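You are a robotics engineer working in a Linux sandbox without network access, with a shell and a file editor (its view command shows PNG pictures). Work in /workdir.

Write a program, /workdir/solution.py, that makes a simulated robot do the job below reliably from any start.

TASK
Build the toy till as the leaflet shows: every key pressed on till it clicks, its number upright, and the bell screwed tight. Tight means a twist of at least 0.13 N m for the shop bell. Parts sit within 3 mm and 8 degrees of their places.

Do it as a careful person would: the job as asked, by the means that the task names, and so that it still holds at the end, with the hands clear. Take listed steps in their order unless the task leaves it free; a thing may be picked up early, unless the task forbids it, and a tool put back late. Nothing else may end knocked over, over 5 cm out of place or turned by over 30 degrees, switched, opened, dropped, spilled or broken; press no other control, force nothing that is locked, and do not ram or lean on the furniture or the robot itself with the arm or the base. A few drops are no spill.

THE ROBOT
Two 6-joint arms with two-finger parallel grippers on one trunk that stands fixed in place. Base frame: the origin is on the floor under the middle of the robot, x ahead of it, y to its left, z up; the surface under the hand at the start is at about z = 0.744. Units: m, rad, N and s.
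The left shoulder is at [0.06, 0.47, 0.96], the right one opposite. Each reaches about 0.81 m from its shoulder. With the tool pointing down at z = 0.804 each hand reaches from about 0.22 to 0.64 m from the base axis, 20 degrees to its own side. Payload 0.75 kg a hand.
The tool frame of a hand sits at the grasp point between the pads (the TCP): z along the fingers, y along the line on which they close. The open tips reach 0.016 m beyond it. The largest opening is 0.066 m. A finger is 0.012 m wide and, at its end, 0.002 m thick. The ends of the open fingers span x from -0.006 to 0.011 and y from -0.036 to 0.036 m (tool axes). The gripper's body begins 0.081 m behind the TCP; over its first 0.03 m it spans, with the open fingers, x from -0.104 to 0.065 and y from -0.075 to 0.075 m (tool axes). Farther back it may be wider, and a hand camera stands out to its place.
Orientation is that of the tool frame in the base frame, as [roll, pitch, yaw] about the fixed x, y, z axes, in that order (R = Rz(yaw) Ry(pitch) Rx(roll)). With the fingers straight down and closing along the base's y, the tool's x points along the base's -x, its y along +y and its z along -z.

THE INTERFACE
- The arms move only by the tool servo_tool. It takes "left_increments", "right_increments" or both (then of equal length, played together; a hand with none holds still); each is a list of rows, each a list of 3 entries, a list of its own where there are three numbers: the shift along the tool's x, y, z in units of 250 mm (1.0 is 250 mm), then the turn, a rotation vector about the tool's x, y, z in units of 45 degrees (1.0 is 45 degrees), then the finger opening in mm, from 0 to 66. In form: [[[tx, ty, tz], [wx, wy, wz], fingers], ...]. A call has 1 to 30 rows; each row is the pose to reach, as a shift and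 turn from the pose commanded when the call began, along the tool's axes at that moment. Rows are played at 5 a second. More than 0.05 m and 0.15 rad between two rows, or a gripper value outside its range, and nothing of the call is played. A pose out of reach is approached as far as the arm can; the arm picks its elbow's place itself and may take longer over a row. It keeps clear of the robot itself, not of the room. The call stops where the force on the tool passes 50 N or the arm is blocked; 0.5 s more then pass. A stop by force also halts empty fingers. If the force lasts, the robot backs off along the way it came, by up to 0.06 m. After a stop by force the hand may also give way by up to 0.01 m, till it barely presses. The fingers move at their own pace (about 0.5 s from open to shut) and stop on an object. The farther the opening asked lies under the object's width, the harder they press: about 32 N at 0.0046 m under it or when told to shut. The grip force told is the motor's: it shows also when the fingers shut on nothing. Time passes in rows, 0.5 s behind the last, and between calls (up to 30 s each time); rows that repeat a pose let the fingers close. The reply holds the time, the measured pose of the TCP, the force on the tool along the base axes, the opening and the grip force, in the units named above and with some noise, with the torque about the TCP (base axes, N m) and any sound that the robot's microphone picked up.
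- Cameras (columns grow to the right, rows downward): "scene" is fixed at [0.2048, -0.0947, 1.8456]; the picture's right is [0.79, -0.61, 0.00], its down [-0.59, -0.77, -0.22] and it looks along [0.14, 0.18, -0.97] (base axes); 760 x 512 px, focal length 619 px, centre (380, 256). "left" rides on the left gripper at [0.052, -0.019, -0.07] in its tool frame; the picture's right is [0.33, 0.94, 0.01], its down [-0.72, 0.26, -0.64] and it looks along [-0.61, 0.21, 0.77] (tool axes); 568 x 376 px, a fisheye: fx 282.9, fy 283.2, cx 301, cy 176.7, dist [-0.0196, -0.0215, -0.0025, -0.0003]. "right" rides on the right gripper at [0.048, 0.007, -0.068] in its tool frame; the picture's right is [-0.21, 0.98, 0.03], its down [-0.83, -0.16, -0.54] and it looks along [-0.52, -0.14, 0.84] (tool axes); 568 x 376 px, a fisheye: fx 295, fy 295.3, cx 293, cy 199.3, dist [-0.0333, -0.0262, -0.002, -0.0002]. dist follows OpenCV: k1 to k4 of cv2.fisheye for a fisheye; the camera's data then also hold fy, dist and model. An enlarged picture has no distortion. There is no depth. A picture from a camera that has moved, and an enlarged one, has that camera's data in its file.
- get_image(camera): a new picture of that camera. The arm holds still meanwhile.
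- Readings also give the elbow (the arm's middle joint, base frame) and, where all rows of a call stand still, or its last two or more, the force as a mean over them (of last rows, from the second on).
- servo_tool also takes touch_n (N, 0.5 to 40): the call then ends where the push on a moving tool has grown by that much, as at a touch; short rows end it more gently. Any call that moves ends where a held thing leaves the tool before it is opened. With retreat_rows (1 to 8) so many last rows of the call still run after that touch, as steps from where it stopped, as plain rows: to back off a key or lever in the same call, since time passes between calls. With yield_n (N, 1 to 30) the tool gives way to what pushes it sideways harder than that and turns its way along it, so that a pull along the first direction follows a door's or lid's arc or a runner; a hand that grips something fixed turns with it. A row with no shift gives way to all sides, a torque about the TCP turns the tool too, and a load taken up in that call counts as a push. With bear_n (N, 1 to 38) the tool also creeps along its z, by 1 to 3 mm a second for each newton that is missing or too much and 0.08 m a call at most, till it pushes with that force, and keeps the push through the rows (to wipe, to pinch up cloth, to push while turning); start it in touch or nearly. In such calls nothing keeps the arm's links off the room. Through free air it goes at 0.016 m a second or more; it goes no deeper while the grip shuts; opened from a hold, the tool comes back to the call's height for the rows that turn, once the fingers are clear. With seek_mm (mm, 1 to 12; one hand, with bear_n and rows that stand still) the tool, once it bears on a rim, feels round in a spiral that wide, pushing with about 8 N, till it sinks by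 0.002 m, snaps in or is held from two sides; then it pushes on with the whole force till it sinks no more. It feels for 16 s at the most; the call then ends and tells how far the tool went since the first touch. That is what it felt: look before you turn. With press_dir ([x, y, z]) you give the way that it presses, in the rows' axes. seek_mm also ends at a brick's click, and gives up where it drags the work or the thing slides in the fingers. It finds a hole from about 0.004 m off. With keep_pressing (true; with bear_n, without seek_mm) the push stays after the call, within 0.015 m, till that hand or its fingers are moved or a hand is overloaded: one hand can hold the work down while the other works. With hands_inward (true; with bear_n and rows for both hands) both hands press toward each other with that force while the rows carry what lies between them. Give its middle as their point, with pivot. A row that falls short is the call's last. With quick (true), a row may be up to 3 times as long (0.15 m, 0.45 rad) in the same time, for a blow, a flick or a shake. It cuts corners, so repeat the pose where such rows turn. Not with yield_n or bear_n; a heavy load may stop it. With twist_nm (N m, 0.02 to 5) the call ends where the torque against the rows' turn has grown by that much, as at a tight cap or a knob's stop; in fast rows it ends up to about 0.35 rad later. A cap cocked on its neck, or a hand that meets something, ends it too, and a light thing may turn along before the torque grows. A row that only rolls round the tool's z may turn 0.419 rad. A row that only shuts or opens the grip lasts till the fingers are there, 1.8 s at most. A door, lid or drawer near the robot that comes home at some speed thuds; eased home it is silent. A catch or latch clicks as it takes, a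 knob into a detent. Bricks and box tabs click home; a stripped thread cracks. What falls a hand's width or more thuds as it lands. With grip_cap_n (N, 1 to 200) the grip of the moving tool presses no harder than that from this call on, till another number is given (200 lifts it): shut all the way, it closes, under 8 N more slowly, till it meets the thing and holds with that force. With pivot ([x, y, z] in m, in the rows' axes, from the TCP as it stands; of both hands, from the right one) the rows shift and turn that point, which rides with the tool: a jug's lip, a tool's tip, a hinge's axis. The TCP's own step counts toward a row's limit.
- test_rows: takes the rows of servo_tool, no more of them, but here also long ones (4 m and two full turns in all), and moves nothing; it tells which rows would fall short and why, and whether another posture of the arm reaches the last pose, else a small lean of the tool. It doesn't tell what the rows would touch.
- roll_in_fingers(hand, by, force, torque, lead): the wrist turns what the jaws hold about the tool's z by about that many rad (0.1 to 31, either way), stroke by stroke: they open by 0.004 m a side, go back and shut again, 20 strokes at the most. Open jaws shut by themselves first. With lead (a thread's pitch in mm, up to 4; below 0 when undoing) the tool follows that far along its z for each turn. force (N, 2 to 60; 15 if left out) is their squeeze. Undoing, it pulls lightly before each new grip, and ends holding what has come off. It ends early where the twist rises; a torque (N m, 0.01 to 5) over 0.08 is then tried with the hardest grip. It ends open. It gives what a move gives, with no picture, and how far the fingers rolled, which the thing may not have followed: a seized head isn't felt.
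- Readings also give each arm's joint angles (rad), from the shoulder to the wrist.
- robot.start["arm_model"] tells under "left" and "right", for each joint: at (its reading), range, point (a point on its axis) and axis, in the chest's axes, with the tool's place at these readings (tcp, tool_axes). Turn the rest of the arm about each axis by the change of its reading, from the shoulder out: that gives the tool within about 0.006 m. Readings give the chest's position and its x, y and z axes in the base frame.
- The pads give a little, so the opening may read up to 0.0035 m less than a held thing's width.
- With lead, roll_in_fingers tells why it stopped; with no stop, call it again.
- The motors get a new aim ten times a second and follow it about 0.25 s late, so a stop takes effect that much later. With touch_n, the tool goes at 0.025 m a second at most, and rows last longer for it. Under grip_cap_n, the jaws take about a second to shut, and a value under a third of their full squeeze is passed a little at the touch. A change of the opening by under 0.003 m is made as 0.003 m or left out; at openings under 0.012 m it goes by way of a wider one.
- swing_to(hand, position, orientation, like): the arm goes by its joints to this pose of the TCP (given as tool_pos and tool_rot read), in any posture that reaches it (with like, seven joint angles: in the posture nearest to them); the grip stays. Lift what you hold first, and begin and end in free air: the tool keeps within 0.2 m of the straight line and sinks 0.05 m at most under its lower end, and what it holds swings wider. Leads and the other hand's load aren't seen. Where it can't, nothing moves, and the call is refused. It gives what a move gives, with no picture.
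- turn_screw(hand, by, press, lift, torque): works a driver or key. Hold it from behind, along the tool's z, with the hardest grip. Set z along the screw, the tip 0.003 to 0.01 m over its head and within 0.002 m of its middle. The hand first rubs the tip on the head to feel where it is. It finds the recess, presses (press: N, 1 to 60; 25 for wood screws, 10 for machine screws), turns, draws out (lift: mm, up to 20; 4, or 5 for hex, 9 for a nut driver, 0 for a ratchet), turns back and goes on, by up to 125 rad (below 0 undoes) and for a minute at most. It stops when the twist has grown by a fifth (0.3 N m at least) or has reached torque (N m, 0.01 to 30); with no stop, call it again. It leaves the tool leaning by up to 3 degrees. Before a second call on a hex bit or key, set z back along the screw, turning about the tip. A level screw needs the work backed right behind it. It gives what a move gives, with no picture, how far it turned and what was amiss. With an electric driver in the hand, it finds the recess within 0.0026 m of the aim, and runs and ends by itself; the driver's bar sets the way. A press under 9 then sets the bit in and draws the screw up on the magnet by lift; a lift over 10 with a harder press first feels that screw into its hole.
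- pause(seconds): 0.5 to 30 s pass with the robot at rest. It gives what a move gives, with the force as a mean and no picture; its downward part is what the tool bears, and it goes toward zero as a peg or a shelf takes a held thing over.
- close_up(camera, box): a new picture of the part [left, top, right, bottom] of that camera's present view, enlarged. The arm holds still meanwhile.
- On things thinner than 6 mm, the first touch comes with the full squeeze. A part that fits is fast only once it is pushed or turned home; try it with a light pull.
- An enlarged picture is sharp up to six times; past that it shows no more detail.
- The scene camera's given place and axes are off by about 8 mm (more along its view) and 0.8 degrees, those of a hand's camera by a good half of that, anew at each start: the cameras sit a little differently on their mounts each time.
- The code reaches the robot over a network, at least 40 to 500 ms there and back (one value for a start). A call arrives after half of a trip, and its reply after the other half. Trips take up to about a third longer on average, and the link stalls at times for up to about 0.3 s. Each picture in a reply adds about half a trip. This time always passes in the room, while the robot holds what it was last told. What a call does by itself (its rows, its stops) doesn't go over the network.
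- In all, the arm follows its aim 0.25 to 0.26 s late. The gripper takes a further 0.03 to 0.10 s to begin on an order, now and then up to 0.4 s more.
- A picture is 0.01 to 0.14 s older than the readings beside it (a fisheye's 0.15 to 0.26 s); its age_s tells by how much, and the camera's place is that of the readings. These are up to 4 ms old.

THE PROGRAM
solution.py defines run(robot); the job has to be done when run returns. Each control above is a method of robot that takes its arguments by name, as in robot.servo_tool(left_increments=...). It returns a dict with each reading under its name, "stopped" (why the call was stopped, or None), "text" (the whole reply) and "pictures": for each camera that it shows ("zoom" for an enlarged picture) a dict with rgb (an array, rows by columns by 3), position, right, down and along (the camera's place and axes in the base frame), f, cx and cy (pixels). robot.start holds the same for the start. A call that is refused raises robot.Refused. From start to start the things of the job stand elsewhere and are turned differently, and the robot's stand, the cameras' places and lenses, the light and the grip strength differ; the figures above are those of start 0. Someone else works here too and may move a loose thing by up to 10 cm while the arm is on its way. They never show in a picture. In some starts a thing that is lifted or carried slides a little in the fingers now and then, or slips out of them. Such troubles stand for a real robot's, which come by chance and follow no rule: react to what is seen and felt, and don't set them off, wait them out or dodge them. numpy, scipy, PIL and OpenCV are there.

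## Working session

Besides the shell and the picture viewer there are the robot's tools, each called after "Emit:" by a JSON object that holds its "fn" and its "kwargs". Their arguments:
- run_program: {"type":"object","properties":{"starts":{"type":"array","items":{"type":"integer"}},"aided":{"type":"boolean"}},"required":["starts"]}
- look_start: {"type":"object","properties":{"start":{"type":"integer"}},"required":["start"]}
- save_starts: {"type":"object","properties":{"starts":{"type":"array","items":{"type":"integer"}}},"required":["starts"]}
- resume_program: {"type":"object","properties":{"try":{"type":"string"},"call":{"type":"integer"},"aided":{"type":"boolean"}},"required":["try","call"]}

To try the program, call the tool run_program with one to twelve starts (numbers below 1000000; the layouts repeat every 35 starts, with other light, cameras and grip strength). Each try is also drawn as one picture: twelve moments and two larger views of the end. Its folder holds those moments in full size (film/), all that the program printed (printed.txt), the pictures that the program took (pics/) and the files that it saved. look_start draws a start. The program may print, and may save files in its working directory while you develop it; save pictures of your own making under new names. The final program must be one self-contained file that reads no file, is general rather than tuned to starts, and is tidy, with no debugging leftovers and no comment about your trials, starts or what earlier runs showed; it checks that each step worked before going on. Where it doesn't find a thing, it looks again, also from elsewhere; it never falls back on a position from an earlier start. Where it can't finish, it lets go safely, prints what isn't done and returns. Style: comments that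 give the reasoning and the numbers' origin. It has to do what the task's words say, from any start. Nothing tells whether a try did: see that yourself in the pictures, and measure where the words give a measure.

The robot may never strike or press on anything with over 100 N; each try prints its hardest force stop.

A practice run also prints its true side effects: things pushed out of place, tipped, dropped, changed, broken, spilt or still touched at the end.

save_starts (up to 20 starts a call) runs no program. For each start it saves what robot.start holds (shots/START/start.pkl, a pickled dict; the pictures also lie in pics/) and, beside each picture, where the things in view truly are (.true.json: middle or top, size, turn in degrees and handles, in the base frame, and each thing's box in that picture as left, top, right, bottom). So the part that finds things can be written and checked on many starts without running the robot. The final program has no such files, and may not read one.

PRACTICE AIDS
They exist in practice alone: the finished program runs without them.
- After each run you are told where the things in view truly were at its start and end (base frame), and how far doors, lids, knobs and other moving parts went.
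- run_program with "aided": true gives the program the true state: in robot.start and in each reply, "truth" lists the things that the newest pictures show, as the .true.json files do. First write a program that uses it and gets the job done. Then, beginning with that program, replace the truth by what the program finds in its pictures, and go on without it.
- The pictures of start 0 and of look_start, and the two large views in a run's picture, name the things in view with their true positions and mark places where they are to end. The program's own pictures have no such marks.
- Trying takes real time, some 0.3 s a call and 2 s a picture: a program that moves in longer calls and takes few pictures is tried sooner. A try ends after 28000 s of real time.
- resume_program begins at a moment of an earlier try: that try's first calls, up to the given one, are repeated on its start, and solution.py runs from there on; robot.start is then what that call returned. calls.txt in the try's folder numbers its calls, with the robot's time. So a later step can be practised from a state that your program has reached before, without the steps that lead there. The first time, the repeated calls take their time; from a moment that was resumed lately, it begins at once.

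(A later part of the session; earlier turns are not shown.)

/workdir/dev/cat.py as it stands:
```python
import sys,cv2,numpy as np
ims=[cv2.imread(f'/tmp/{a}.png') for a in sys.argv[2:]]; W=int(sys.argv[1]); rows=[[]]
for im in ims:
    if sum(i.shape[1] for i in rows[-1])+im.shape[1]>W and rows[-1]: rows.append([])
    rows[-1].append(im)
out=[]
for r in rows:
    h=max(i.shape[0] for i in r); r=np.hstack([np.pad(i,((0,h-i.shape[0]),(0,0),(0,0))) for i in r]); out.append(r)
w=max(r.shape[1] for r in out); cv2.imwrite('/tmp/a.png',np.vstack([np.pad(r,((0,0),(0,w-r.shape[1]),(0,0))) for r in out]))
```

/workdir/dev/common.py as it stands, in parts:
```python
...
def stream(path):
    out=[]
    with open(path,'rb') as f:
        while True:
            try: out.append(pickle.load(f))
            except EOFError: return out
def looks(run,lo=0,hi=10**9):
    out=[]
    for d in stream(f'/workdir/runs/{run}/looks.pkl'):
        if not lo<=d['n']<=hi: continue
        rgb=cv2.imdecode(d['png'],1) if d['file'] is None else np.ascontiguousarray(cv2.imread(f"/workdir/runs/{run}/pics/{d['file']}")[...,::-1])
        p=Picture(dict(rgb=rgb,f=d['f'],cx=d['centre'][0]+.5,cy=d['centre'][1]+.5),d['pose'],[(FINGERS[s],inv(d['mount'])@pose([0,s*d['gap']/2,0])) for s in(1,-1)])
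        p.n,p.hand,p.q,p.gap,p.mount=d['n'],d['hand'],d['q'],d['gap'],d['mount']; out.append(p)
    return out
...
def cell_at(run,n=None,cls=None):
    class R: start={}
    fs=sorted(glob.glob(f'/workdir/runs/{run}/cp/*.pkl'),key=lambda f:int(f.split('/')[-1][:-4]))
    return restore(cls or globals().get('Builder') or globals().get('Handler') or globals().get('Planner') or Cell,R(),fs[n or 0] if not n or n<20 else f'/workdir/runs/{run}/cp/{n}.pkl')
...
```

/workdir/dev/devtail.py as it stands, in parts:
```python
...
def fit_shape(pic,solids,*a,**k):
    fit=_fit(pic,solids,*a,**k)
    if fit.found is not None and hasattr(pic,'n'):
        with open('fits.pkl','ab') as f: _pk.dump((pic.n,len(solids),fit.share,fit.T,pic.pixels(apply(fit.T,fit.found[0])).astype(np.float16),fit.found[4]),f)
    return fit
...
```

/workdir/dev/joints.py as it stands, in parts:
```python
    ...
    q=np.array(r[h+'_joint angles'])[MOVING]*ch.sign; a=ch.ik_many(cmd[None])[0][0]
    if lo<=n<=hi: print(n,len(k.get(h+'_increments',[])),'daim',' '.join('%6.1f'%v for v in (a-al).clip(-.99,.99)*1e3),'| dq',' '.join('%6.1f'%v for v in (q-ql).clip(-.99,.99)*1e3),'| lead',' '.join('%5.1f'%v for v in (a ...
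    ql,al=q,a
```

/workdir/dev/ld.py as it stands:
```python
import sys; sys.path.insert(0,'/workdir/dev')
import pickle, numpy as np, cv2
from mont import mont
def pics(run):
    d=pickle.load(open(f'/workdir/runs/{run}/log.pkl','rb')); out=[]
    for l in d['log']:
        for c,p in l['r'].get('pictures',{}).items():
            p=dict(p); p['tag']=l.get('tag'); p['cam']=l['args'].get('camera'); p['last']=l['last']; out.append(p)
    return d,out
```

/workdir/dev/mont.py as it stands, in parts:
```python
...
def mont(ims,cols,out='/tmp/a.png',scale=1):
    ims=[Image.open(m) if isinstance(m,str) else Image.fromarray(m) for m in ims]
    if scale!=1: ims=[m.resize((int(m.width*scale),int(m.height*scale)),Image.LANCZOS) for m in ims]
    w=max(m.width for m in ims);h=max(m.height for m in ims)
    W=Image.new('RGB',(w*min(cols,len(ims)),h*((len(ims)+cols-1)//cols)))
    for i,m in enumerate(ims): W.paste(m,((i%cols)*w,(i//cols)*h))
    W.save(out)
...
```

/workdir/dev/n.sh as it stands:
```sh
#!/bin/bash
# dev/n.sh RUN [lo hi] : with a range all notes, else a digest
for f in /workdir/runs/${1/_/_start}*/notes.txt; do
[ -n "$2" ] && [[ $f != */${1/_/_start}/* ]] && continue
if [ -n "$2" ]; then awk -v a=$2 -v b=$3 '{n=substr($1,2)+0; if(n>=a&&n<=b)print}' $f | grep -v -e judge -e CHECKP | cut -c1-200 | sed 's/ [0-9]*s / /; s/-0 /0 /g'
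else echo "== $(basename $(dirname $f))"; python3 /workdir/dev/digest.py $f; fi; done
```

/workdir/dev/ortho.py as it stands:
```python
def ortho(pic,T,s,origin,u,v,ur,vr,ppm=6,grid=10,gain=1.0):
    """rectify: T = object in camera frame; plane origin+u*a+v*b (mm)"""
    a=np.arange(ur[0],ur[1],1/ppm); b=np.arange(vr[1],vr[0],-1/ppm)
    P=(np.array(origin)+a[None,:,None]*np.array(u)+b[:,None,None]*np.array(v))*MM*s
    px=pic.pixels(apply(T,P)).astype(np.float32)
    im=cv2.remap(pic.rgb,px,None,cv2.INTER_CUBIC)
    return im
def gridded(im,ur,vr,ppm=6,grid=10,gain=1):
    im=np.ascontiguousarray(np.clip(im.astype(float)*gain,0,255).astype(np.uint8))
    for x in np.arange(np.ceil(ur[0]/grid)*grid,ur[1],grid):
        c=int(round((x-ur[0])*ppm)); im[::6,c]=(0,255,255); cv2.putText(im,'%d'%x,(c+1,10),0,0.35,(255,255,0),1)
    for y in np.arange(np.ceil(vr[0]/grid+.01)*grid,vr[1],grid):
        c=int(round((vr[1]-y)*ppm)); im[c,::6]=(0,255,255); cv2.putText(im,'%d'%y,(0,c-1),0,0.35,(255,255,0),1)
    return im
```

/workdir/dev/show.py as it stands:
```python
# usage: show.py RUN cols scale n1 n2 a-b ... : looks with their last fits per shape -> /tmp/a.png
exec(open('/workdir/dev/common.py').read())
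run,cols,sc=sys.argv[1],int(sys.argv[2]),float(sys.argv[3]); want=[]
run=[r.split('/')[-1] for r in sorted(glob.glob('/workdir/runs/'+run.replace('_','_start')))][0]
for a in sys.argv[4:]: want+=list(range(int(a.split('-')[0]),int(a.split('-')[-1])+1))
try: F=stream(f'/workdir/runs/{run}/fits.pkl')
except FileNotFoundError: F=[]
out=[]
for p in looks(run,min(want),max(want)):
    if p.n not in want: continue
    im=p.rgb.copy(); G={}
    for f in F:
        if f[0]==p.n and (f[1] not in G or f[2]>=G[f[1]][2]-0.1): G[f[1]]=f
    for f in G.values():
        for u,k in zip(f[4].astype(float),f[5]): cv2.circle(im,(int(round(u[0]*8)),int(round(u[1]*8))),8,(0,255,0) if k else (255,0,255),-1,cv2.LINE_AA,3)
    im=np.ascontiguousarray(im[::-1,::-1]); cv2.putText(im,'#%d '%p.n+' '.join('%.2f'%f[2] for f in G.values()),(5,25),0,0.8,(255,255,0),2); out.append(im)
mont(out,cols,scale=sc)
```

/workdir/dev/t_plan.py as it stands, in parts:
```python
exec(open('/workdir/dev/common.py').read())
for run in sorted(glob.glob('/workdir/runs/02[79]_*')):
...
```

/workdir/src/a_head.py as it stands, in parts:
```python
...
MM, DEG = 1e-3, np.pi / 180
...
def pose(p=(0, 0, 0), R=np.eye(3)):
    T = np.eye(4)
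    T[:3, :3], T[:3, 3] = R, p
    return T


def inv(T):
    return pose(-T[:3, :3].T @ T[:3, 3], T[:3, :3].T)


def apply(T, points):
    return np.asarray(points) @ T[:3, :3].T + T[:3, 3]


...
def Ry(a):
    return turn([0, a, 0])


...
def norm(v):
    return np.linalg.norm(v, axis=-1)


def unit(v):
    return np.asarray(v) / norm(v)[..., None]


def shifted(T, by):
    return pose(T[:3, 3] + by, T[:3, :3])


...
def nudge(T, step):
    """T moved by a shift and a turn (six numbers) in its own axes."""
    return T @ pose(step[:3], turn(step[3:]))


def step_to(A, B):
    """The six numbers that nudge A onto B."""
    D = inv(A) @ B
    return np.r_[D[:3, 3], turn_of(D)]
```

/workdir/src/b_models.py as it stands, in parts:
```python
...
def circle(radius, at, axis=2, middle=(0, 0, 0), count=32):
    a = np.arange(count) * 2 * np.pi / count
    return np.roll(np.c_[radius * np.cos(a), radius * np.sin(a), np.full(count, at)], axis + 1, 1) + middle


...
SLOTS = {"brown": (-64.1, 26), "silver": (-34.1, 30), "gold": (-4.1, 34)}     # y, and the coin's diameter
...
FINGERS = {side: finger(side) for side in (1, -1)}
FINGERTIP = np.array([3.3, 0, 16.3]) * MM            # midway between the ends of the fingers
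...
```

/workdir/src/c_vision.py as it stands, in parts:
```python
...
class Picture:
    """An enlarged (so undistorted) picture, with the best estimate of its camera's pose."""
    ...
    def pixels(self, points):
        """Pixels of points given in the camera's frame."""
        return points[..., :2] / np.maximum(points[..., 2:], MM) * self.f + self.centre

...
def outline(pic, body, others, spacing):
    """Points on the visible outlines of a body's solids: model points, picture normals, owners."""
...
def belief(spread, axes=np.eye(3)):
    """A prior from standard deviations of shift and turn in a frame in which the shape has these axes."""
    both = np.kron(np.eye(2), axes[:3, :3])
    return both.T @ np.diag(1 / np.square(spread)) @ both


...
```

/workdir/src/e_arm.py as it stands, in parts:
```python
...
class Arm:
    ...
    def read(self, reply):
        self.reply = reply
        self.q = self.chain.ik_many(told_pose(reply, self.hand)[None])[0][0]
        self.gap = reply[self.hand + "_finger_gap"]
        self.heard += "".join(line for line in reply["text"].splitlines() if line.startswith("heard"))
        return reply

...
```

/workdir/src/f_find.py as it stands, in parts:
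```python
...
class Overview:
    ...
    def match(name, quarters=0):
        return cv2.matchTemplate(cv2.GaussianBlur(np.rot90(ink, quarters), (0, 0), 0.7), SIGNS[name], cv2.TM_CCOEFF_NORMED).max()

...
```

```bash
cd /workdir && i=1; for a in "030_36 1184" "030_63 712" "030_64 406" "030_67 785"; do set -- $a; python3 dev/show.py $1 1 1 $2; cp /tmp/a.png /tmp/$i.png; i=$((i+1)); done; python3 dev/cat.py 1140 1 2 3 4; dev/n.sh 030_36 1170 1230 | cut -c1-160
```

```text
#1173 see_till 0.87 [0.79 0.13 -0.11 2.3 -3.3 -1.3]
#1174 proud gold 1 <0.5 0.8 0.5 y-0.8 t1.1>
#1174 plan roll right 0.02 0.75 <358.2 -178.8 762.1 y-150.1 t180.0> None
#1177 see_again roll 0.96 [0.1 0.02 0 0 0 -2.6]
#1179 steer 0 [0.51 1.6 -0.67]
#1180 grip roll 31.5 32.6 31.3
#1182 see_held roll 0.99 31.5 [-0.1 0.06 -0.06 0.06 0.52 2.4]
#1184 see_till 0.7 [-3.9 -2.4 -1.1 -35.7 42.6 3.2]
#1185 see_held roll 0.99 31.5 [0.06 0.03 -0.06 0.03 0.8 0.32]
#1187 see_till 0.76 [-4 0.66 -0.63 7.8 -57.4 2.1]
#1189 steer 2 [-0.18 0.16 0.41]
#1190 slide_in roll 2 <-3.6 -1.0 23.9 y-180.0 t1.3>
#1192 see_till 0.94 [7.3 0.65 1.6 12.4 18.1 -2.5]
#1193 see_held roll 0.99 31.5 [0.06 -0.03 -0.42 0.26 -2.8 4.4]
#1195 see_till 0.84 [-2.9 -0.02 -0.88 -2.6 -7.6 -0.09]
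#1196 steer 1 [0.26 -0.13 0.34]
#1197 slide_in roll 2 <2.0 -0.6 11.7 y-179.6 t0.2>
#1202 see_till 0.77 [1.9 -0.35 -0.11 1.1 12.3 4.5]
#1203 proud roll 0.51 <-1.1 -1.1 1.3 y0.4 t0.2>
#1205 see_till 0.89 [2.3 0.97 1.2 6.8 -10.6 -5]
#1206 proud roll 0.61 <1.1 -0.4 9.8 y7.8 t1.0>
#1209 see_till 0.86 [-0.51 0.02 0.44 -2.1 0.39 -1.1]
#1210 proud roll 0.35 <-0.3 -0.0 0.5 y0.4 t1.4>
#1214 see_till 0.83 [-0.43 0.21 -1.1 1.2 3.9 1.6]
#1215 proud roll 0.7 <2.1 -0.5 10.3 y-5.2 t2.0>
#1218 see_till 0.85 [0.26 0 0.57 3.8 0.08 -0.49]
#1219 proud roll 0.46 <-1.4 0.2 15.3 y6.2 t0.6>
#1219 TROUBLE the roll is not seen in its seat
#1224 find_till_again 0.88 <426.0 -18.5 737.4 y-166.5 t0.4>
#1227 identify [0.19 -0.12 0.75] 0.08 roll 0
#1228 identify [0.55 -0.11 0.75] 0.05 roll 0
#1229 identify [0.24 -0.15 0.75] 0.03 roll 0
#1230 identify [0.2 -0.01 0.75] 0.03 roll 0
```

View /tmp/a.png

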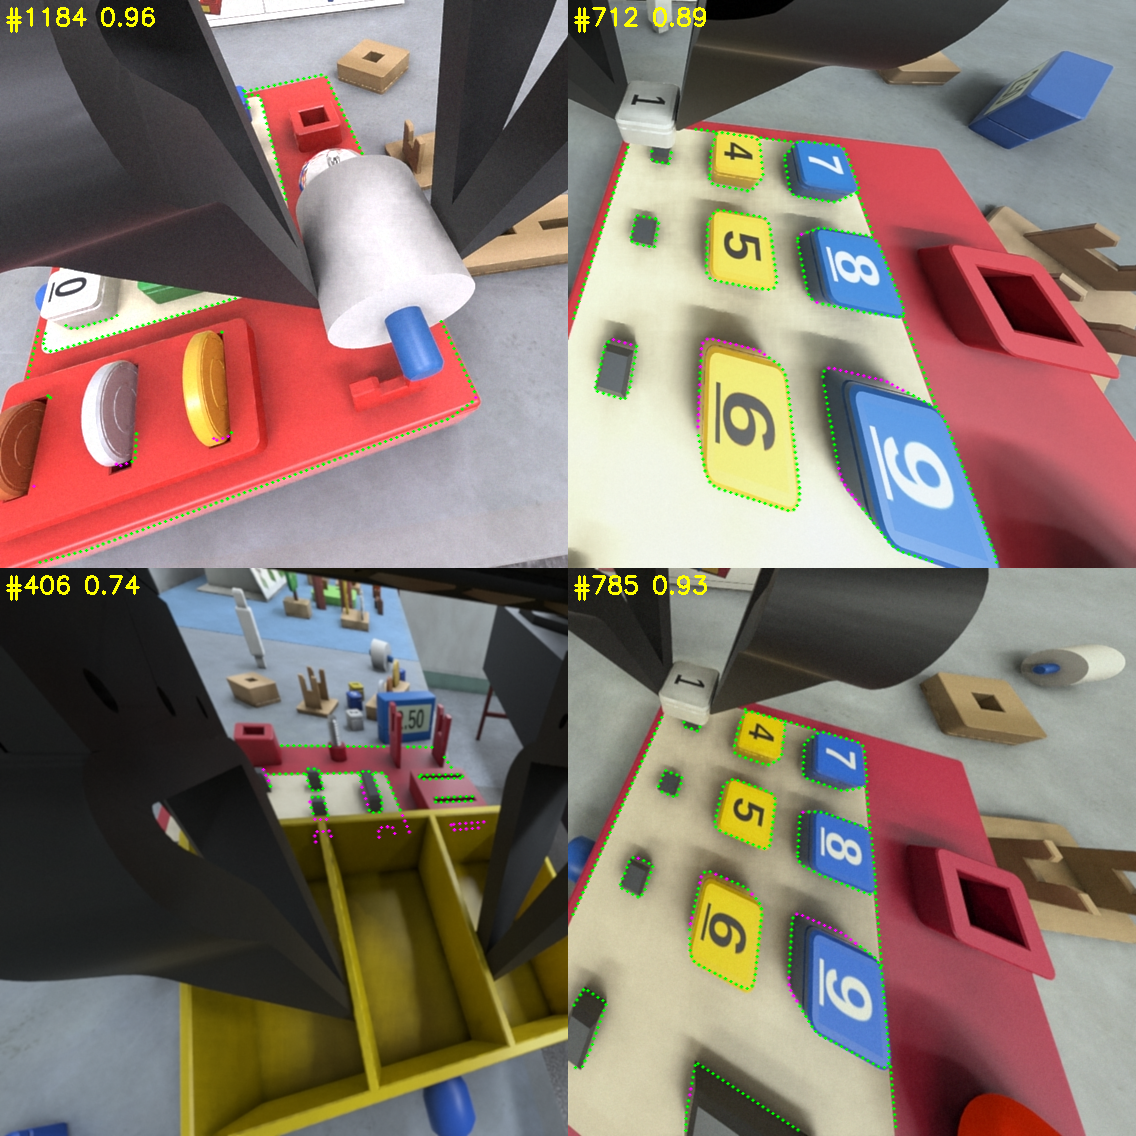

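```bash
cd /workdir && dev/n.sh 030_64 764 802 | cut -c1-160; python3 dev/show.py 030_64 3 0.66 769 772 775 777 778 783 784
```

```text
#765 steer 0 [-0.48 -0.27 0.85]
#766 grip 1 21.6 22.5 32.9
#768 see_held 1 1 21.6 [0.26 -0.19 -0.13 -0.32 0.16 -0.19]
#771 see_till 0.92 [0.76 0.01 -0.14 2.7 -0.08 -0.18]
#772 see_held 1 0.9 21.6 [-4.5 2.5 5.8 1.9 -1.8 -5.3]
#774 see_till 0.89 [-0.06 0.03 -0.06 -0.95 1.3 0.18]
#774 steer 0 [-0.13 0.07 -1.8]
#775 slide_in 1 2 <-1.3 0.9 4.2 y-0.0 t0.5>
#776 slide_in 1 10 <-1.5 1.9 4.1 y0.3 t0.5>
#777 slide_in 1 18 <-1.3 1.8 4.1 y-0.1 t0.6>
#778 slide_in 1 27 <-0.9 1.7 4.2 y0.2 t0.5>
#779 slide_in 1 36 <-1.0 2.0 4.1 y0.0 t0.5>
#784 see_till 0.9 [-0.06 -0.09 -0.15 0.46 -1.3 0.61]
#785 proud 1 0.37 <-0.2 -0.3 15.3 y0.6 t0.4>
#788 see_till 0.9 [-1.1 -0.34 0.73 -4 -0.65 -0.9]
#789 proud 1 0.59 <0.2 0.2 10.2 y-0.9 t1.0>
#791 see_till 0.89 [0.39 0.09 -0.29 -0.47 1.4 2.1]
#792 proud 1 0.33 <0.0 0.3 1.2 y0.5 t0.4>
#795 see_till 0.86 [-0.75 0.05 0.25 2.5 5.4 0.03]
#796 proud 1 0.44 <0.3 -0.2 8.5 y0.7 t0.2>
#799 see_till 0.9 [1 0.55 -0.25 -0.59 -9.1 -2]
#800 proud 1 0.4 <-0.4 -0.4 21.3 y-0.6 t1.6>
#800 TROUBLE the key 1 is not seen in its seat
```

View /tmp/a.png

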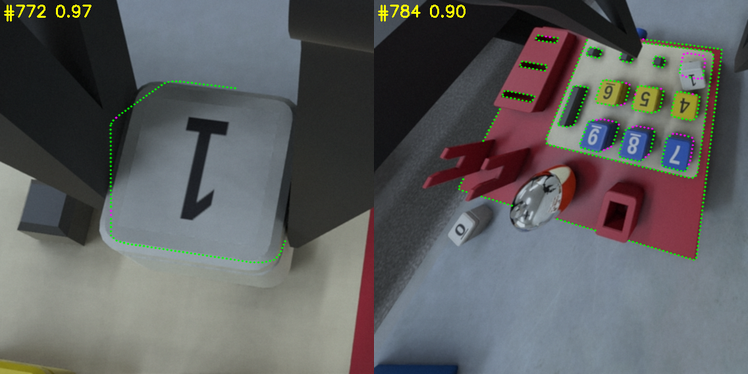

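```bash
cd /workdir && cat > /tmp/t.py <<'E'
import glob,re,numpy as np
np.set_printoptions(precision=2,suppress=True,linewidth=200)
from collections import defaultdict
D=defaultdict(list)
for run in sorted(glob.glob('/workdir/runs/030_*')+glob.glob('/workdir/runs/02[79]_*')):
    prev=''
    for l in open(run+'/notes.txt'):
        m=re.match(r'#(\d+) \S+ see_held (\S+) (\S+) (\S+) \[(.*)\]',l)
        if m:
            v=np.array(m[5].split(),float); first=' grip ' in prev; kind='key' if m[2] in '0123456789' else 'coin' if m[2] in('gold','silver','brown') else m[2]
            D[kind,first].append(v)
            if np.linalg.norm(v[:3])>2.2 or abs(v[4])>30: print(run[-11:],'F' if first else ' ',l.strip())
        prev=l
for k,v in sorted(D.items()): v=np.array(v); print(k,len(v),np.median(v,0),1.48*np.median(abs(v-np.median(v,0)),0))
E
python3 /tmp/t.py
```

```text
027_start61 F #213 182s see_held total 1 54.1 [-1.4 0.15 2.3 0.8 0.16 -5.7]
027_start61 F #260 248s see_held 0 0.62 19.7 [-3.3 0.16 1.5 -0.32 0.16 -41.4]
027_start61 F #273 265s see_held 8 1 19.7 [-1.5 -0.28 2.7 -2.2 0.07 -6.5]
027_start62 F #348 428s see_held drawer 0.98 2.3 [-0.52 -0.04 2.3 -1.2 -1.5 -3.7]
027_start62   #352 433s see_held drawer 0.84 2.3 [-0.79 -0.3 0.75 -4 68.5 -0.95]
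027_start62 F #633 851s see_held 4 0.99 19.5 [-0.78 0.2 2.8 1.4 -0.07 -7.8]
027_start62 F #655 883s see_held 5 0.92 19.5 [-0.98 0.19 2.1 0.7 -0.14 0.7]
027_start62   #983 1359s see_held gold 0.98 3.8 [0.88 0.64 -2.6 -3.1 0.1 -18.4]
027_start62 F #1041 1442s see_held post 0.85 20.4 [0.78 -0.14 -2.6 -1.5 -3.3 -15.2]
027_start63   #415 636s see_held drawer 0.91 2.3 [-1 0.28 1.2 -1.7 78.8 -1.1]
027_start64 F #226 234s see_held drawer 0.97 3.9 [3.2 0.78 2 -3 14.5 -7.2]
027_start64   #230 242s see_held drawer 0.89 3.9 [-1.9 -0.42 3.6 -21.5 7.2 -14.3]
027_start64   #426 569s see_held drawer 0.91 2.8 [3.1 -0.26 -0.71 2.8 -247 -0.08]
027_start64   #450 611s see_held drawer 0.91 2.8 [2.6 -0.14 -0.56 -0.41 -222 0.8]
027_start64   #474 653s see_held drawer 0.91 2.8 [2.5 -0.07 -0.46 -0.04 -236 -0.4]
027_start64   #498 695s see_held drawer 0.91 2.8 [2.6 -0.08 -0.66 0.74 -225 2.2]
027_start64   #522 737s see_held drawer 0.91 2.8 [2.6 -0.07 -0.56 -0.52 -238 -1.1]
027_start64   #546 779s see_held drawer 0.91 2.8 [2.7 -0.07 -0.68 0.04 -228 -2.9]
027_start64   #570 820s see_held drawer 0.9 2.8 [2.6 -0.08 -0.72 1.5 -226 0.63]
029_start36 F #228 180s see_held total 0.99 20.6 [-1.1 0.3 2.1 4.4 2 -0.46]
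029_start36   #324 333s see_held post 0.96 21.6 [0.15 -0.05 2.2 -3.4 -0.62 7.2]
029_start60 F #252 269s see_held 0 0.94 21.8 [-0.55 -0.22 2.2 -2.5 0.07 -2.5]
029_start61 F #271 255s see_held 0 0.55 19.7 [5.6 0.04 2.8 -1 -530 -31.7]
029_start61   #273 258s see_held 0 0.93 19.7 [-7.9 0.08 2.2 2.3 426 -2.6]
029_start61 F #285 275s see_held 8 0.99 19.7 [-1.6 -0.24 2.7 -1.6 -0.09 -11.7]
029_start64   #232 244s see_held drawer 0.78 3.9 [-0.16 0.48 -1.1 27 45 2.8]
029_start64   #347 439s see_held drawer 0.81 55.2 [1.5 -0.16 0.33 10.9 -103 7.8]
029_start66 F #309 356s see_held 3 0.82 21.3 [1.5 -0.32 1.6 -1.3 0.2 31.8]
029_start66 F #929 1404s see_held drawer 0.2 45.3 [6 1.5 2.1 -2.4 0.22 115]
029_start67 F #257 288s see_held 0 0.76 20.5 [-1.4 1.2 3.5 1.9 -1.5 13.3]
029_start67   #260 294s see_held 0 0.95 20.5 [1.9 -1.1 -5.1 -2.3 0.15 3.3]
030_start36 F #207 178s see_held total 0.99 20.7 [-1.2 0.32 1.9 4.2 2.2 -1.5]
030_start36   #671 846s see_held 8 0.97 20.9 [-1.8 1.7 3.4 -3.2 0.41 -18.1]
030_start36   #739 948s see_held 8 0.93 20.9 [1.5 -1.5 -3 1.3 -0.63 23.3]
030_start36   #762 982s see_held 8 0.95 20.9 [-1.9 1.6 3.6 -1.7 -0.52 -16.6]
030_start36 F #1158 1542s see_held gold 0.99 4 [0.03 0.62 -2.9 -7 -0.03 -5.2]
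030_start36   #1163 1549s see_held gold 1 4 [-0.71 -0.4 4 5.5 -0 -19.3]
030_start60 F #799 1148s see_held total 0.98 59.2 [-1.1 0.14 2 -1.3 -0.65 0.42]
030_start60 F #825 1189s see_held brown 0.98 4.2 [-1.7 -0.12 4.9 7.9 -0.02 -40.5]
030_start60 F #862 1244s see_held silver 1 4.2 [-0.66 -0.33 2.9 5.4 -0.05 -7.3]
030_start60   #920 1331s see_held roll 0.99 32.6 [0.07 -0.05 3.7 -0.59 -0.21 6.7]
030_start61 F #274 254s see_held 0 0.82 19.7 [-1.7 0.14 1.8 -0.44 0.09 -33.9]
030_start61 F #289 274s see_held 8 0.99 19.7 [-1.4 -0.23 2.3 -2.9 0.1 -10.9]
030_start63   #206 251s see_held total 0.99 54.5 [2.3 -0.05 0.55 -2.8 -0.67 3.3]
030_start63   #282 383s see_held 6 1 20 [0.05 0.03 2.2 1.5 0.02 -3.8]
030_start63 F #639 1012s see_held 4 0.88 20 [-3.5 1.8 5.2 0.87 -1.1 0.47]
030_start63   #643 1019s see_held 4 1 20 [3.2 -1.4 -4.1 1.4 1.1 -14.7]
030_start63   #811 1286s see_held total 0.9 19.8 [-3.1 1.4 3.3 -2.9 -1.2 -2.4]
030_start63   #859 1367s see_held silver 1 3.9 [-0.69 -0.05 2.6 2.8 0.02 -29.4]
030_start64   #237 250s see_held drawer 0.85 3.9 [-0.72 0.11 0.69 6.5 67 -0.54]
030_start64   #407 539s see_held drawer 0.81 55.4 [2 -0.13 -0.39 14.4 -164 8.6]
030_start64   #772 1119s see_held 1 0.9 21.6 [-4.5 2.5 5.8 1.9 -1.8 -5.3]
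030_start65 F #763 999s see_held total 0.82 19.1 [-1.5 0.43 2.5 -3.8 -0.41 4.4]
030_start65 F #904 1194s see_held display 0.97 21.6 [3.9 -0.11 -1.3 0.36 0.62 5]
030_start66 F #758 1131s see_held total 0.78 21.6 [-2.5 -1.9 1.8 -24.3 -3.5 94.8]
030_start66   #846 1273s see_held silver 0.87 4.2 [-1.1 -0.52 2.9 7.2 0.02 50.9]
030_start66 F #860 1294s see_held silver 0.89 4.2 [-0.58 0.29 2.2 10.7 0.01 11.8]
030_start66   #864 1300s see_held silver 1 4.2 [1.4 0.71 -3.1 -2.9 -0.03 -45]
030_start67 F #347 385s see_held 0 0.99 20.5 [0.51 -0.06 -2.4 0.66 -0.02 -5.5]
030_start67 F #389 440s see_held 1 1 20.5 [0.76 -0.18 -2.8 -0.36 -0.07 2.3]
030_start67 F #668 926s see_held 8 1 20.8 [-2.4 0.18 2.1 2 0.09 3.9]
030_start67 F #828 1173s see_held 3 0.98 20.8 [-1.6 -0.13 2.7 -1.9 -1.1 -5.8]
030_start67 F #873 1243s see_held total 0.94 20.5 [-1.2 0.82 3.1 -2.9 -35.7 15.4]
030_start67 F #974 1400s see_held roll 0.99 31.7 [-1.1 0.03 3.1 0.12 1.3 3.9]
030_start67 F #1061 1533s see_held display 0.92 23.8 [-0.56 -0.27 2.4 -8.5 3.7 -3.5]
('coin', False) 41 [ 0.07  0.08 -0.07  2.   -0.02 -1.9 ] [0.47 0.21 1.1  2.32 0.04 5.48]
('coin', True) 24 [-0.46  0.11  0.81 -1.   -0.01 -7.1 ] [ 0.41  0.32  1.1   3.85  0.02 17.98]
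('display', False) 9 [ 0.01  0.04 -0.15 -2.1   2.    0.3 ] [0.09 0.03 0.18 3.26 3.26 2.81]
('display', True) 6 [-0.04 -0.12  0.28  1.19  0.79  0.06] [0.47 0.16 0.72 0.99 1.65 3.4 ]
('drawer', False) 183 [ 0.    0.   -0.01  0.31  0.48  0.06] [0.07 0.07 0.24 2.23 2.99 0.81]
('drawer', True) 49 [-0.41  0.11  0.92  0.12  0.76 -0.34] [0.4  0.18 0.55 4.26 2.75 2.75]
('key', False) 257 [ 0.02  0.02 -0.01  1.4   0.12  0.2 ] [0.1  0.09 0.25 1.88 0.31 3.85]
('key', True) 221 [-0.13  0.07  0.76  1.5   0.06  0.47] [0.55 0.15 0.73 1.85 0.27 5.43]
('post', False) 30 [ 0.05  0.01 -0.06  0.36 -1.3   0.97] [0.03 0.01 0.04 0.83 0.56 1.64]
('post', True) 26 [ 0.06 -0.09 -0.16  2.25 -1.95  0.3 ] [0.5  0.04 0.16 3.08 0.89 5.25]
('roll', False) 17 [ 0.04  0.   -0.06 -0.17  1.2   0.64] [0.07 0.04 0.15 0.28 0.77 2.46]
('roll', True) 16 [ 0.08  0.04  0.33 -0.36  1.02  1.4 ] [0.45 0.07 0.59 0.44 0.59 1.48]
('total', False) 25 [ 0.03  0.   -0.04 -0.39  0.35  0.54] [0.06 0.07 0.15 1.2  0.95 1.57]
('total', True) 25 [-0.98  0.19  1.4   1.1   0.51 -1.  ] [0.47 0.07 0.59 1.85 0.52 2.96]
```

```bash
cd /workdir && i=1; for a in "030_36 671" "030_63 639" "030_63 811" "030_66 758" "030_61 274" "030_61 289" "030_67 668" "030_67 828" "030_67 873"; do set -- $a; python3 dev/show.py $1 1 0.8 $2; cp /tmp/a.png /tmp/$i.png; i=$((i+1)); done; python3 dev/cat.py 1370 1 2 3 4 5 6 7 8 9
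```

```text
(no output)
```

View /tmp/a.png

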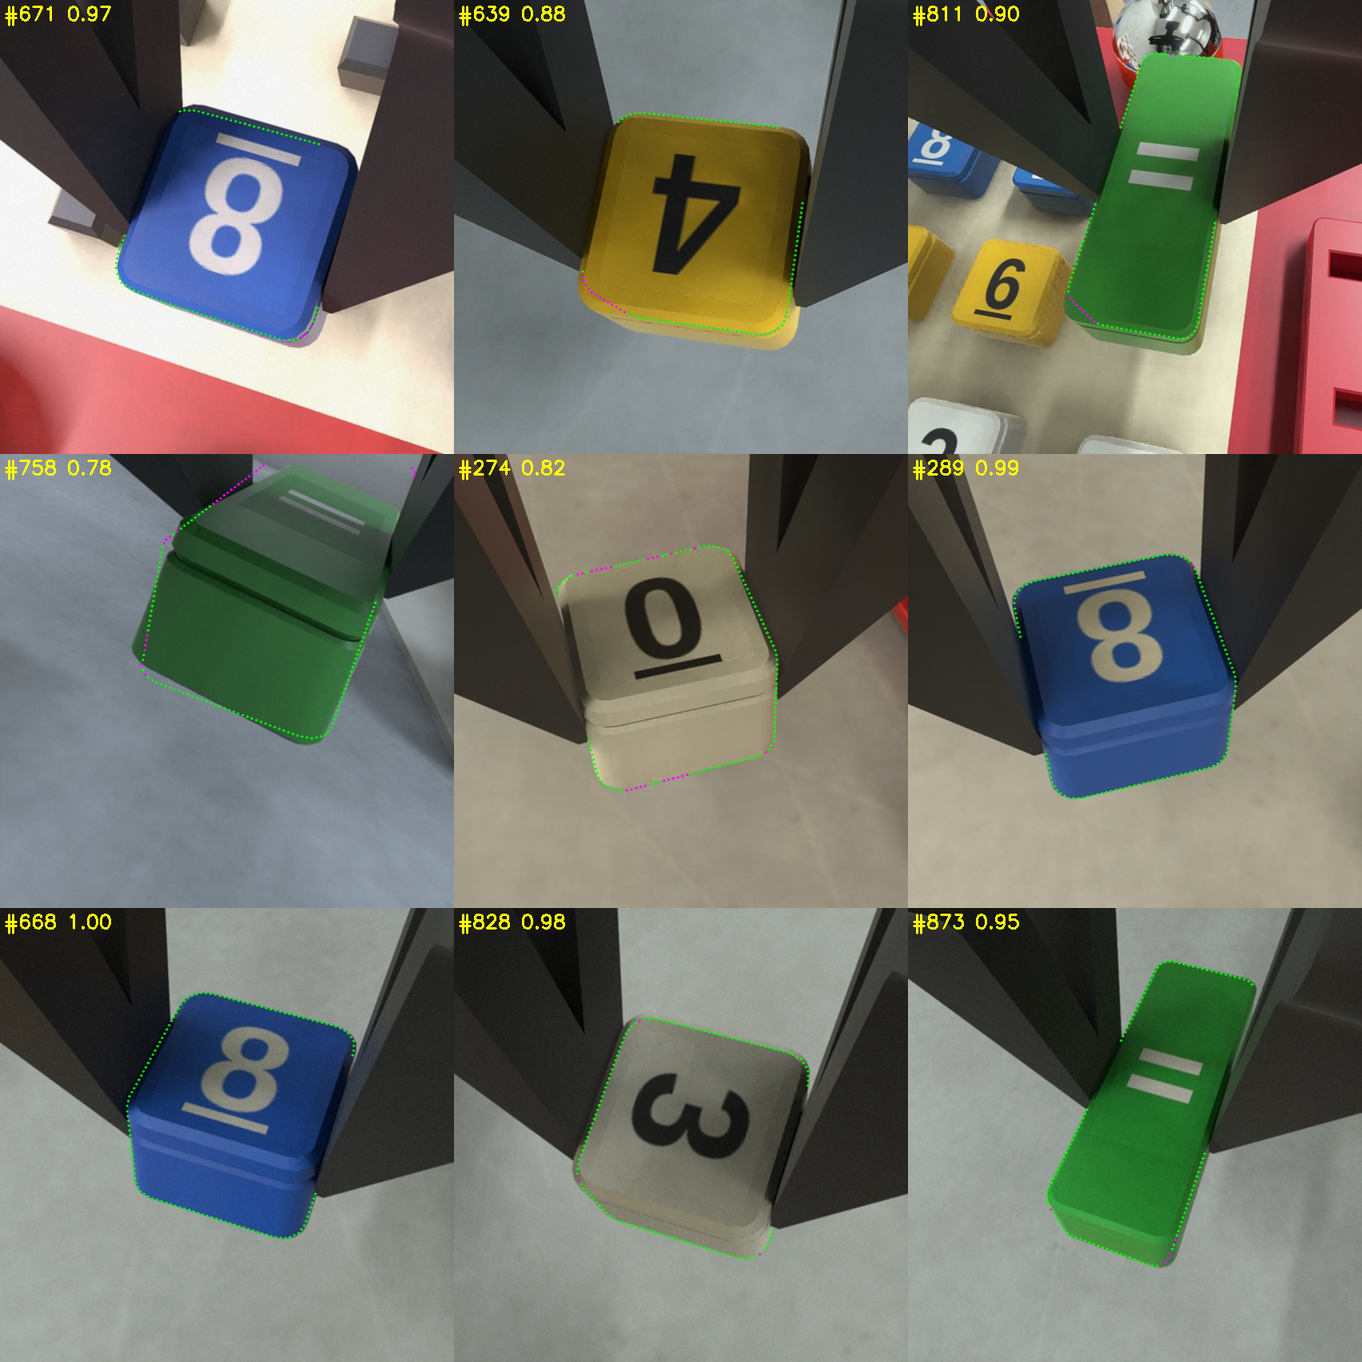

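```bash
cd /workdir && cat > dev/t_held.py <<'E'
exec(open('/workdir/dev/common.py').read())
import re
def cases(pattern):
    for run in sorted(glob.glob('/workdir/runs/'+pattern)):
        r=run.split('/')[-1]; c=cell_at(r); F={}
        for f in stream(run+'/fits.pkl'): F.setdefault(f[0],[]).append(f)
        LK={d['n']:d for d in stream(run+'/looks.pkl')}; prev=''
        for l in open(run+'/notes.txt'):
            m=re.match(r'#(\d+) \S+ see_held (\S+) (\S+) (\S+) \[(.*)\]',l)
            if m:
                n=int(m[1]); v=np.array(m[5].split(),float)*1e-3; d=LK[n]
                rgb=cv2.imdecode(d['png'],1) if d['file'] is None else np.ascontiguousarray(cv2.imread(f"{run}/pics/{d['file']}")[...,::-1])
                p=Picture(dict(rgb=rgb,f=d['f'],cx=d['centre'][0]+.5,cy=d['centre'][1]+.5),d['pose'],[(FINGERS[s],inv(d['mount'])@pose([0,s*d['gap']/2,0])) for s in(1,-1)])
                best=min(F[n][1::2] or F[n],key=lambda f:abs(f[2]-float(m[3])))
                after=d['mount']@best[3]; before=inv(nudge(np.eye(4),v))@after
                yield r,n,c.parts[m[2]],p,d['mount'],before,after,' grip ' in prev,float(m[3])
            prev=l
def report(new,pattern='030_*',only=None):
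    from collections import defaultdict
    D=defaultdict(list); t=0
    for r,n,part,pic,mount,before,after,first,share in cases(pattern):
        if only and part.name not in only: continue
        if first: held=before
        t0=time.time(); H,s=new(pic,part,mount,held); t+=time.time()-t0
        v=step_to(np.eye(4),H@inv(held))*1e3; v[:3]=(H-held)[:3,3]*1e3; held=H
        kind='key' if part.name in '0123456789' else 'coin' if part.name in SLOTS else part.name; D[kind,first].append(v)
        d=(H-after)[:3,3]*1e3
        if (not first and (norm(v[:3])>1.5 or abs(v[4])>30)) or norm(d)>1.5 or s<0.7: print(r[-2:],n,'F' if first else ' ',part.name,'%.2f %.2f'%(share,s),v,'vs old',d)
    np.set_printoptions(precision=2)
    for k,v in sorted(D.items()): v=np.array(v); print(k,len(v),np.median(v,0)[:3],v.std(0))
    print('time',t)
E
cat > /tmp/t.py <<'E'
exec(open('/workdir/dev/t_held.py').read())
def new(pic,part,mount,held0):
    def fitted(swivel, play, reach, depth=0):
        held = pose(FINGERTIP - Ry(swivel) @ FINGERTIP, Ry(swivel)) @ held0
        held = shifted(held, depth*unit((apply(held,part.middle)-mount[:3,3])*[1,0,1]))
        prior = belief([4 * MM, 0.02 * MM, 2 * MM, 0.0005, play, 0.0005], held)
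        rough = fit_shape(pic, part.solids, inv(mount) @ held, prior, reach, pic.fingers, reach / 14)
        return fit_shape(pic, part.solids, rough.T, prior, MM, pic.fingers, 0.2 * MM)
    best = fitted(0, 0.003, 4 * MM)
    if best.share < 0.9:
        best=max([best]+[fitted(0,0.003,3*MM,d) for d in (-3*MM,3*MM)],key=lambda f:f.share)
    if best.share < 0.8:
        rival = max([fitted(0, 0.003, 0.012)] + [fitted(a, 0.12, 9 * MM) for a in (0, -0.25, 0.25, -0.5, 0.5)], key=lambda f: round(f.share, 1))
        best = rival if rival.share > max(best.share + 0.12, 0.7) else best
    return (mount@best.T if best.share>0.55 else held0),best.share
report(new)
E
OMP_NUM_THREADS=1 python3 /tmp/t.py
```

```text
36 671   8 0.97 0.87 [-0.1  0.  -0.   0.  -2.5 -0. ] vs old [ 1.8 -1.8 -3.6]
36 680   8 0.99 0.87 [-0.1  0.   0.1  0.  -2.2 -0. ] vs old [ 1.8 -1.9 -3.7]
36 687   8 0.99 0.87 [ 0.   0.  -0.1  0.  -1.9 -0. ] vs old [ 1.8 -1.9 -3.7]
36 694   8 0.99 0.87 [ 0.   0.   0.   0.  -1.6 -0. ] vs old [ 1.8 -1.8 -3.6]
36 704   8 0.99 0.87 [ 0.   0.  -0.   0.  -1.5 -0. ] vs old [ 1.8 -1.8 -3.6]
36 713   8 1.00 0.87 [-0.   0.   0.   0.  -1.3 -0. ] vs old [ 1.8 -1.9 -3.6]
36 722   8 1.00 0.87 [ 0.  0.  0.  0. -1. -0.] vs old [ 1.8 -1.9 -3.6]
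36 729   8 1.00 0.87 [ 0.  0. -0.  0. -1. -0.] vs old [ 1.8 -1.8 -3.6]
36 736   8 0.96 0.91 [ 0.   0.  -0.1  0.  -0.7 -0. ] vs old [ 1.7 -1.8 -3.4]
36 762   8 0.95 0.86 [-0.3  0.   0.2  0.  -2.9 -0. ] vs old [ 1.8 -1.8 -3.7]
36 772   8 1.00 0.88 [ 0.1  0.  -0.1  0.  -3.  -0. ] vs old [ 2.  -2.  -3.9]
36 780   8 1.00 0.89 [ 0.   0.   0.   0.  -2.1 -0. ] vs old [ 2.  -2.  -3.9]
36 791   8 1.00 0.89 [-0.   0.   0.   0.  -1.9 -0. ] vs old [ 1.9 -1.9 -3.8]
36 798   8 1.00 0.89 [-0.1  0.   0.2  0.  -1.9 -0. ] vs old [ 1.9 -2.  -3.8]
36 1113 F brown 0.98 0.98 [ 0.2 -0.  -0.9  0.1  0.1 -0. ] vs old [ 0.8  0.5 -2.5]
36 1117   brown 1.00 0.98 [-0.8 -0.   3.4  0.1 -0.  -0. ] vs old [-0.2  0.4  0.9]
36 1158 F gold 0.99 0.96 [-0.9  0.   1.  -0.1  0.  -0.1] vs old [-0.9 -0.7  3.9]
60 803   total 0.98 0.98 [ 1.7  0.  -0.   0.  -0.8 -0. ] vs old [ 0. -0. -0.]
60 825 F brown 0.98 1.00 [-0.4 -0.   0.5  0.1  0.  -0.1] vs old [ 1.3  0.4 -4.4]
60 829   brown 1.00 0.96 [ 0.1 -0.   0.4  0.1  0.  -0.1] vs old [ 1.2  0.3 -3.9]
60 840   brown 1.00 0.92 [-0.2 -0.   0.9  0.1 -0.1 -0.1] vs old [ 0.9  0.1 -2.7]
60 862 F silver 1.00 1.00 [ 0.  -0.   0.6  0.2 -0.  -0.1] vs old [ 0.7  0.4 -2.3]
60 868   silver 0.99 1.00 [-0.1 -0.   0.3  0.1 -0.  -0. ] vs old [ 0.9  0.2 -3.2]
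60 888 F gold 1.00 0.98 [-0.  -0.   3.1  0.  -0.1 -0. ] vs old [-0.5 -0.7  2.5]
60 920   roll 0.99 0.99 [ 0.1  0.   3.7 -0.  -2.3  0.5] vs old [-0.  -0.1  0.1]
61 371   drawer 0.73 0.67 [ 0.  -0.   0.3  0.1  1.8  0.4] vs old [0.  0.5 0.3]
61 374   drawer 0.69 0.65 [ 0.1 -0.   0.1  0.2  3.2  0.2] vs old [0.  0.5 0.4]
61 945   5 1.00 1.00 [ 0.1  0.   1.7  0.   0.6 -0. ] vs old [ 0.1 -0.1 -0.3]
63 206   total 0.99 0.99 [ 2.3  0.   0.6 -0.1 -0.9  0.1] vs old [ 0.1 -0.2 -0.1]
63 282   6 1.00 0.99 [ 0.   0.   2.2  0.  -0.3 -0. ] vs old [ 0.1 -0.1 -0.3]
63 392   drawer 0.62 0.65 [-0.  -0.  -0.   0.1 -0.6 -0.1] vs old [ 0.   0.  -0.4]
63 639 F 4 0.88 1.00 [ 0.1 -0.   0.3  0.   0.2 -0. ] vs old [ 3.6 -1.8 -4.9]
63 811   total 0.90 0.67 [0.  0.  0.1 0.  2.9 0. ] vs old [ 3.4 -1.9 -4.4]
63 836   brown 1.00 1.00 [ 0.6  0.  -1.6 -0.   0.   0. ] vs old [ 0.7 -0.  -2.4]
63 855 F silver 1.00 1.00 [ 0.   0.   0.7 -0.2  0.   0. ] vs old [-0.6 -0.5  2.1]
63 859   silver 1.00 0.99 [-0.6 -0.   2.2  0.1 -0.  -0. ] vs old [-0.5 -0.2  1.7]
64 237   drawer 0.85 0.80 [ 3.2  0.   3.4  0.8 69.4 -0.8] vs old [0.2 0.5 0.6]
64 280   4 0.68 0.69 [ 0.  -0.  -0.3 -0.  -0.1 -0. ] vs old [ 0.1  0.1 -0.3]
64 407   drawer 0.81 0.79 [  -2.4   -0.    -5.2    0.3 -169.3    0.1] vs old [-0.2  0.3  0.1]
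64 436   drawer 0.71 0.70 [ 0.  -0.   0.1  0.3  1.6  0.3] vs old [-0.2  0.2  0.1]
64 439   drawer 0.65 0.65 [ 0.  -0.   0.   0.4  0.8  0.2] vs old [-0.2  0.2  0. ]
64 442   drawer 0.65 0.61 [-0.  -0.  -0.2  0.4 -2.9  0.2] vs old [-0.2  0.2  0.1]
64 772   1 0.90 0.80 [-0.1 -0.   0.  -0.   1.   0. ] vs old [ 4.2 -2.3 -5.4]
65 324   drawer 0.69 0.67 [-0.2 -0.  -0.4 -0.2 -6.1  0.3] vs old [-0.   0.2  0.2]
65 767   total 0.93 0.80 [-0.   0.   0.   0.   3.6  0. ] vs old [ 0.6 -0.6 -1.4]
65 809 F silver 1.00 1.00 [-0.1 -0.  -0.2  0.  -0.1 -0. ] vs old [ 0.7  0.3 -1.4]
66 758 F total 0.78 0.36 [0. 0. 0. 0. 0. 0.] vs old [ 2.6  0.7 -1.8]
66 762   total 0.72 0.30 [0. 0. 0. 0. 0. 0.] vs old [ 2.5  0.8 -2.3]
66 804   brown 1.00 1.00 [ 0.  -0.  -0.1  0.1 -0.  -0.1] vs old [ 0.7  0.3 -1.5]
66 843   silver 0.99 0.99 [-0.1 -0.   0.1  0.   0.  -0.1] vs old [ 0.7  0.3 -1.5]
66 846   silver 0.87 0.83 [-1.3 -0.   3.   0.1  0.   0. ] vs old [ 0.5  0.8 -1.4]
66 860 F silver 0.89 0.80 [-1.3  0.   3.7  0.1  0.   0. ] vs old [-0.7 -0.1  1.5]
66 864   silver 1.00 0.98 [ 0.8  0.  -0.6 -0.1 -0.  -0.1] vs old [-1.4 -0.8  4. ]
66 883 F gold 0.99 0.94 [-1.   0.   2.3 -0.  -0.  -0.1] vs old [-0.8 -0.4  2.2]
66 929   post 0.96 0.96 [ 0.4 -0.   2.  -0.1 -6.3  0. ] vs old [ 0.2  0.1 -0.3]
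67 469   drawer 0.68 0.66 [-0.1 -0.  -0.2  0.1 -4.7  0. ] vs old [ 0.   0.1 -0.1]
67 873 F total 0.94 0.98 [-1.1  0.   1.2  0.   6.9  0.1] vs old [ 0.6 -0.9 -1.9]
67 877   total 0.89 0.79 [ 0.   0.  -0.3  0.   2.2 -0.1] vs old [ 0.6 -0.9 -2.1]
67 901 F brown 0.98 0.97 [-0.5  0.  -2.5 -0.1 -0.   0. ] vs old [ 1.2 -0.5 -3.5]
67 905   brown 1.00 0.93 [-0.1  0.   0.8 -0.1  0.   0.1] vs old [ 0.9 -0.3 -2.5]
67 927   silver 1.00 1.00 [ 0.5 -0.  -1.5  0.1 -0.  -0. ] vs old [ 0.3  0.  -0.9]
('coin', False) 23 [ 0.03 -0.    0.05] [0.43 0.   1.19 0.07 0.03 0.06]
('coin', True) 20 [-0.18 -0.    0.48] [0.54 0.   1.4  0.09 0.03 0.05]
('display', False) 8 [ 0.01  0.   -0.05] [0.07 0.01 0.11 0.31 3.57 0.2 ]
('display', True) 5 [ 0.03 -0.    0.51] [1.62 0.02 1.08 0.17 4.41 0.39]
('drawer', False) 58 [ 0.01 -0.01  0.03] [ 0.55  0.01  0.86  0.44 24.48  0.43]
('drawer', True) 11 [-0.09  0.    0.77] [0.38 0.02 0.57 0.63 2.95 1.42]
('key', False) 160 [ 0.02  0.   -0.03] [0.14 0.01 0.35 0.02 0.83 0.03]
('key', True) 125 [-0.03  0.    0.53] [0.57 0.01 0.8  0.02 0.7  0.03]
('post', False) 11 [ 0.02 -0.   -0.  ] [0.12 0.   0.6  0.15 2.8  0.04]
('post', True) 7 [-0.16 -0.01  0.04] [0.73 0.01 0.83 0.28 7.86 0.07]
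('roll', False) 12 [ 0.05  0.02 -0.07] [0.04 0.01 1.07 0.01 1.71 0.13]
('roll', True) 11 [0.12 0.02 0.29] [0.71 0.01 1.06 0.01 0.72 0.09]
('total', False) 13 [0.03 0.02 0.  ] [0.72 0.01 0.2  0.06 1.54 0.13]
('total', True) 13 [-0.79  0.01  0.98] [0.48 0.01 0.68 0.06 2.57 0.14]
time 25.183015823364258
```

```bash
cd /workdir && cat > /tmp/t2.py <<'E'
exec(open('/tmp/t.py').read().replace('report(new)',''))
out=[]
for r,n,part,pic,mount,before,after,first,share in cases('030_*6[3567]'):
    if part.name!='total': continue
    if first: held=before
    held,s=new(pic,part,mount,held)
    if (r[-2:],n) in (('66',758),('63',811),('65',767),('67',877)):
        im=pic.rgb.copy(); T=inv(mount)@held
        for u in pic.pixels(apply(T,outline(pic,(part.solids,T),pic.fingers,6)[0])): cv2.circle(im,(int(u[0]*8),int(u[1]*8)),8,(255,0,255),-1,cv2.LINE_AA,3)
        out.append(np.ascontiguousarray(im[::-1,::-1]))
mont(out,2,scale=1)
E
OMP_NUM_THREADS=1 python3 /tmp/t2.py; dev/n.sh 030_66 750 770 | cut -c1-150
```

```text
#750 proud 0 0.99 <-0.0 -0.1 0.4 y-0.3 t0.2>
#750 plan total left 2.9 7.8 <611.0 22.2 760.9 y177.3 t133.8> <380.0 164.0 746.8 y150.0 t0.0>
#753 see_again total 0.89 [0.04 -0.52 0 0 0 6]
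#755 steer 0 [0.4 0.27 -0.71]
#756 grip total 21.9 22 32.8
#758 see_held total 0.78 21.6 [-2.5 -1.9 1.8 -24.3 -3.5 94.8]
#762 see_held total 0.72 21.6 [0.08 -0.31 0.46 -7.8 0.44 10]
#767 plan total left 0.11 1.1 <379.2 162.6 759.7 y60.0 t172.5> None
#769 see_again total 0.87 [0.72 -1.6 0 0 0 60.5]
```

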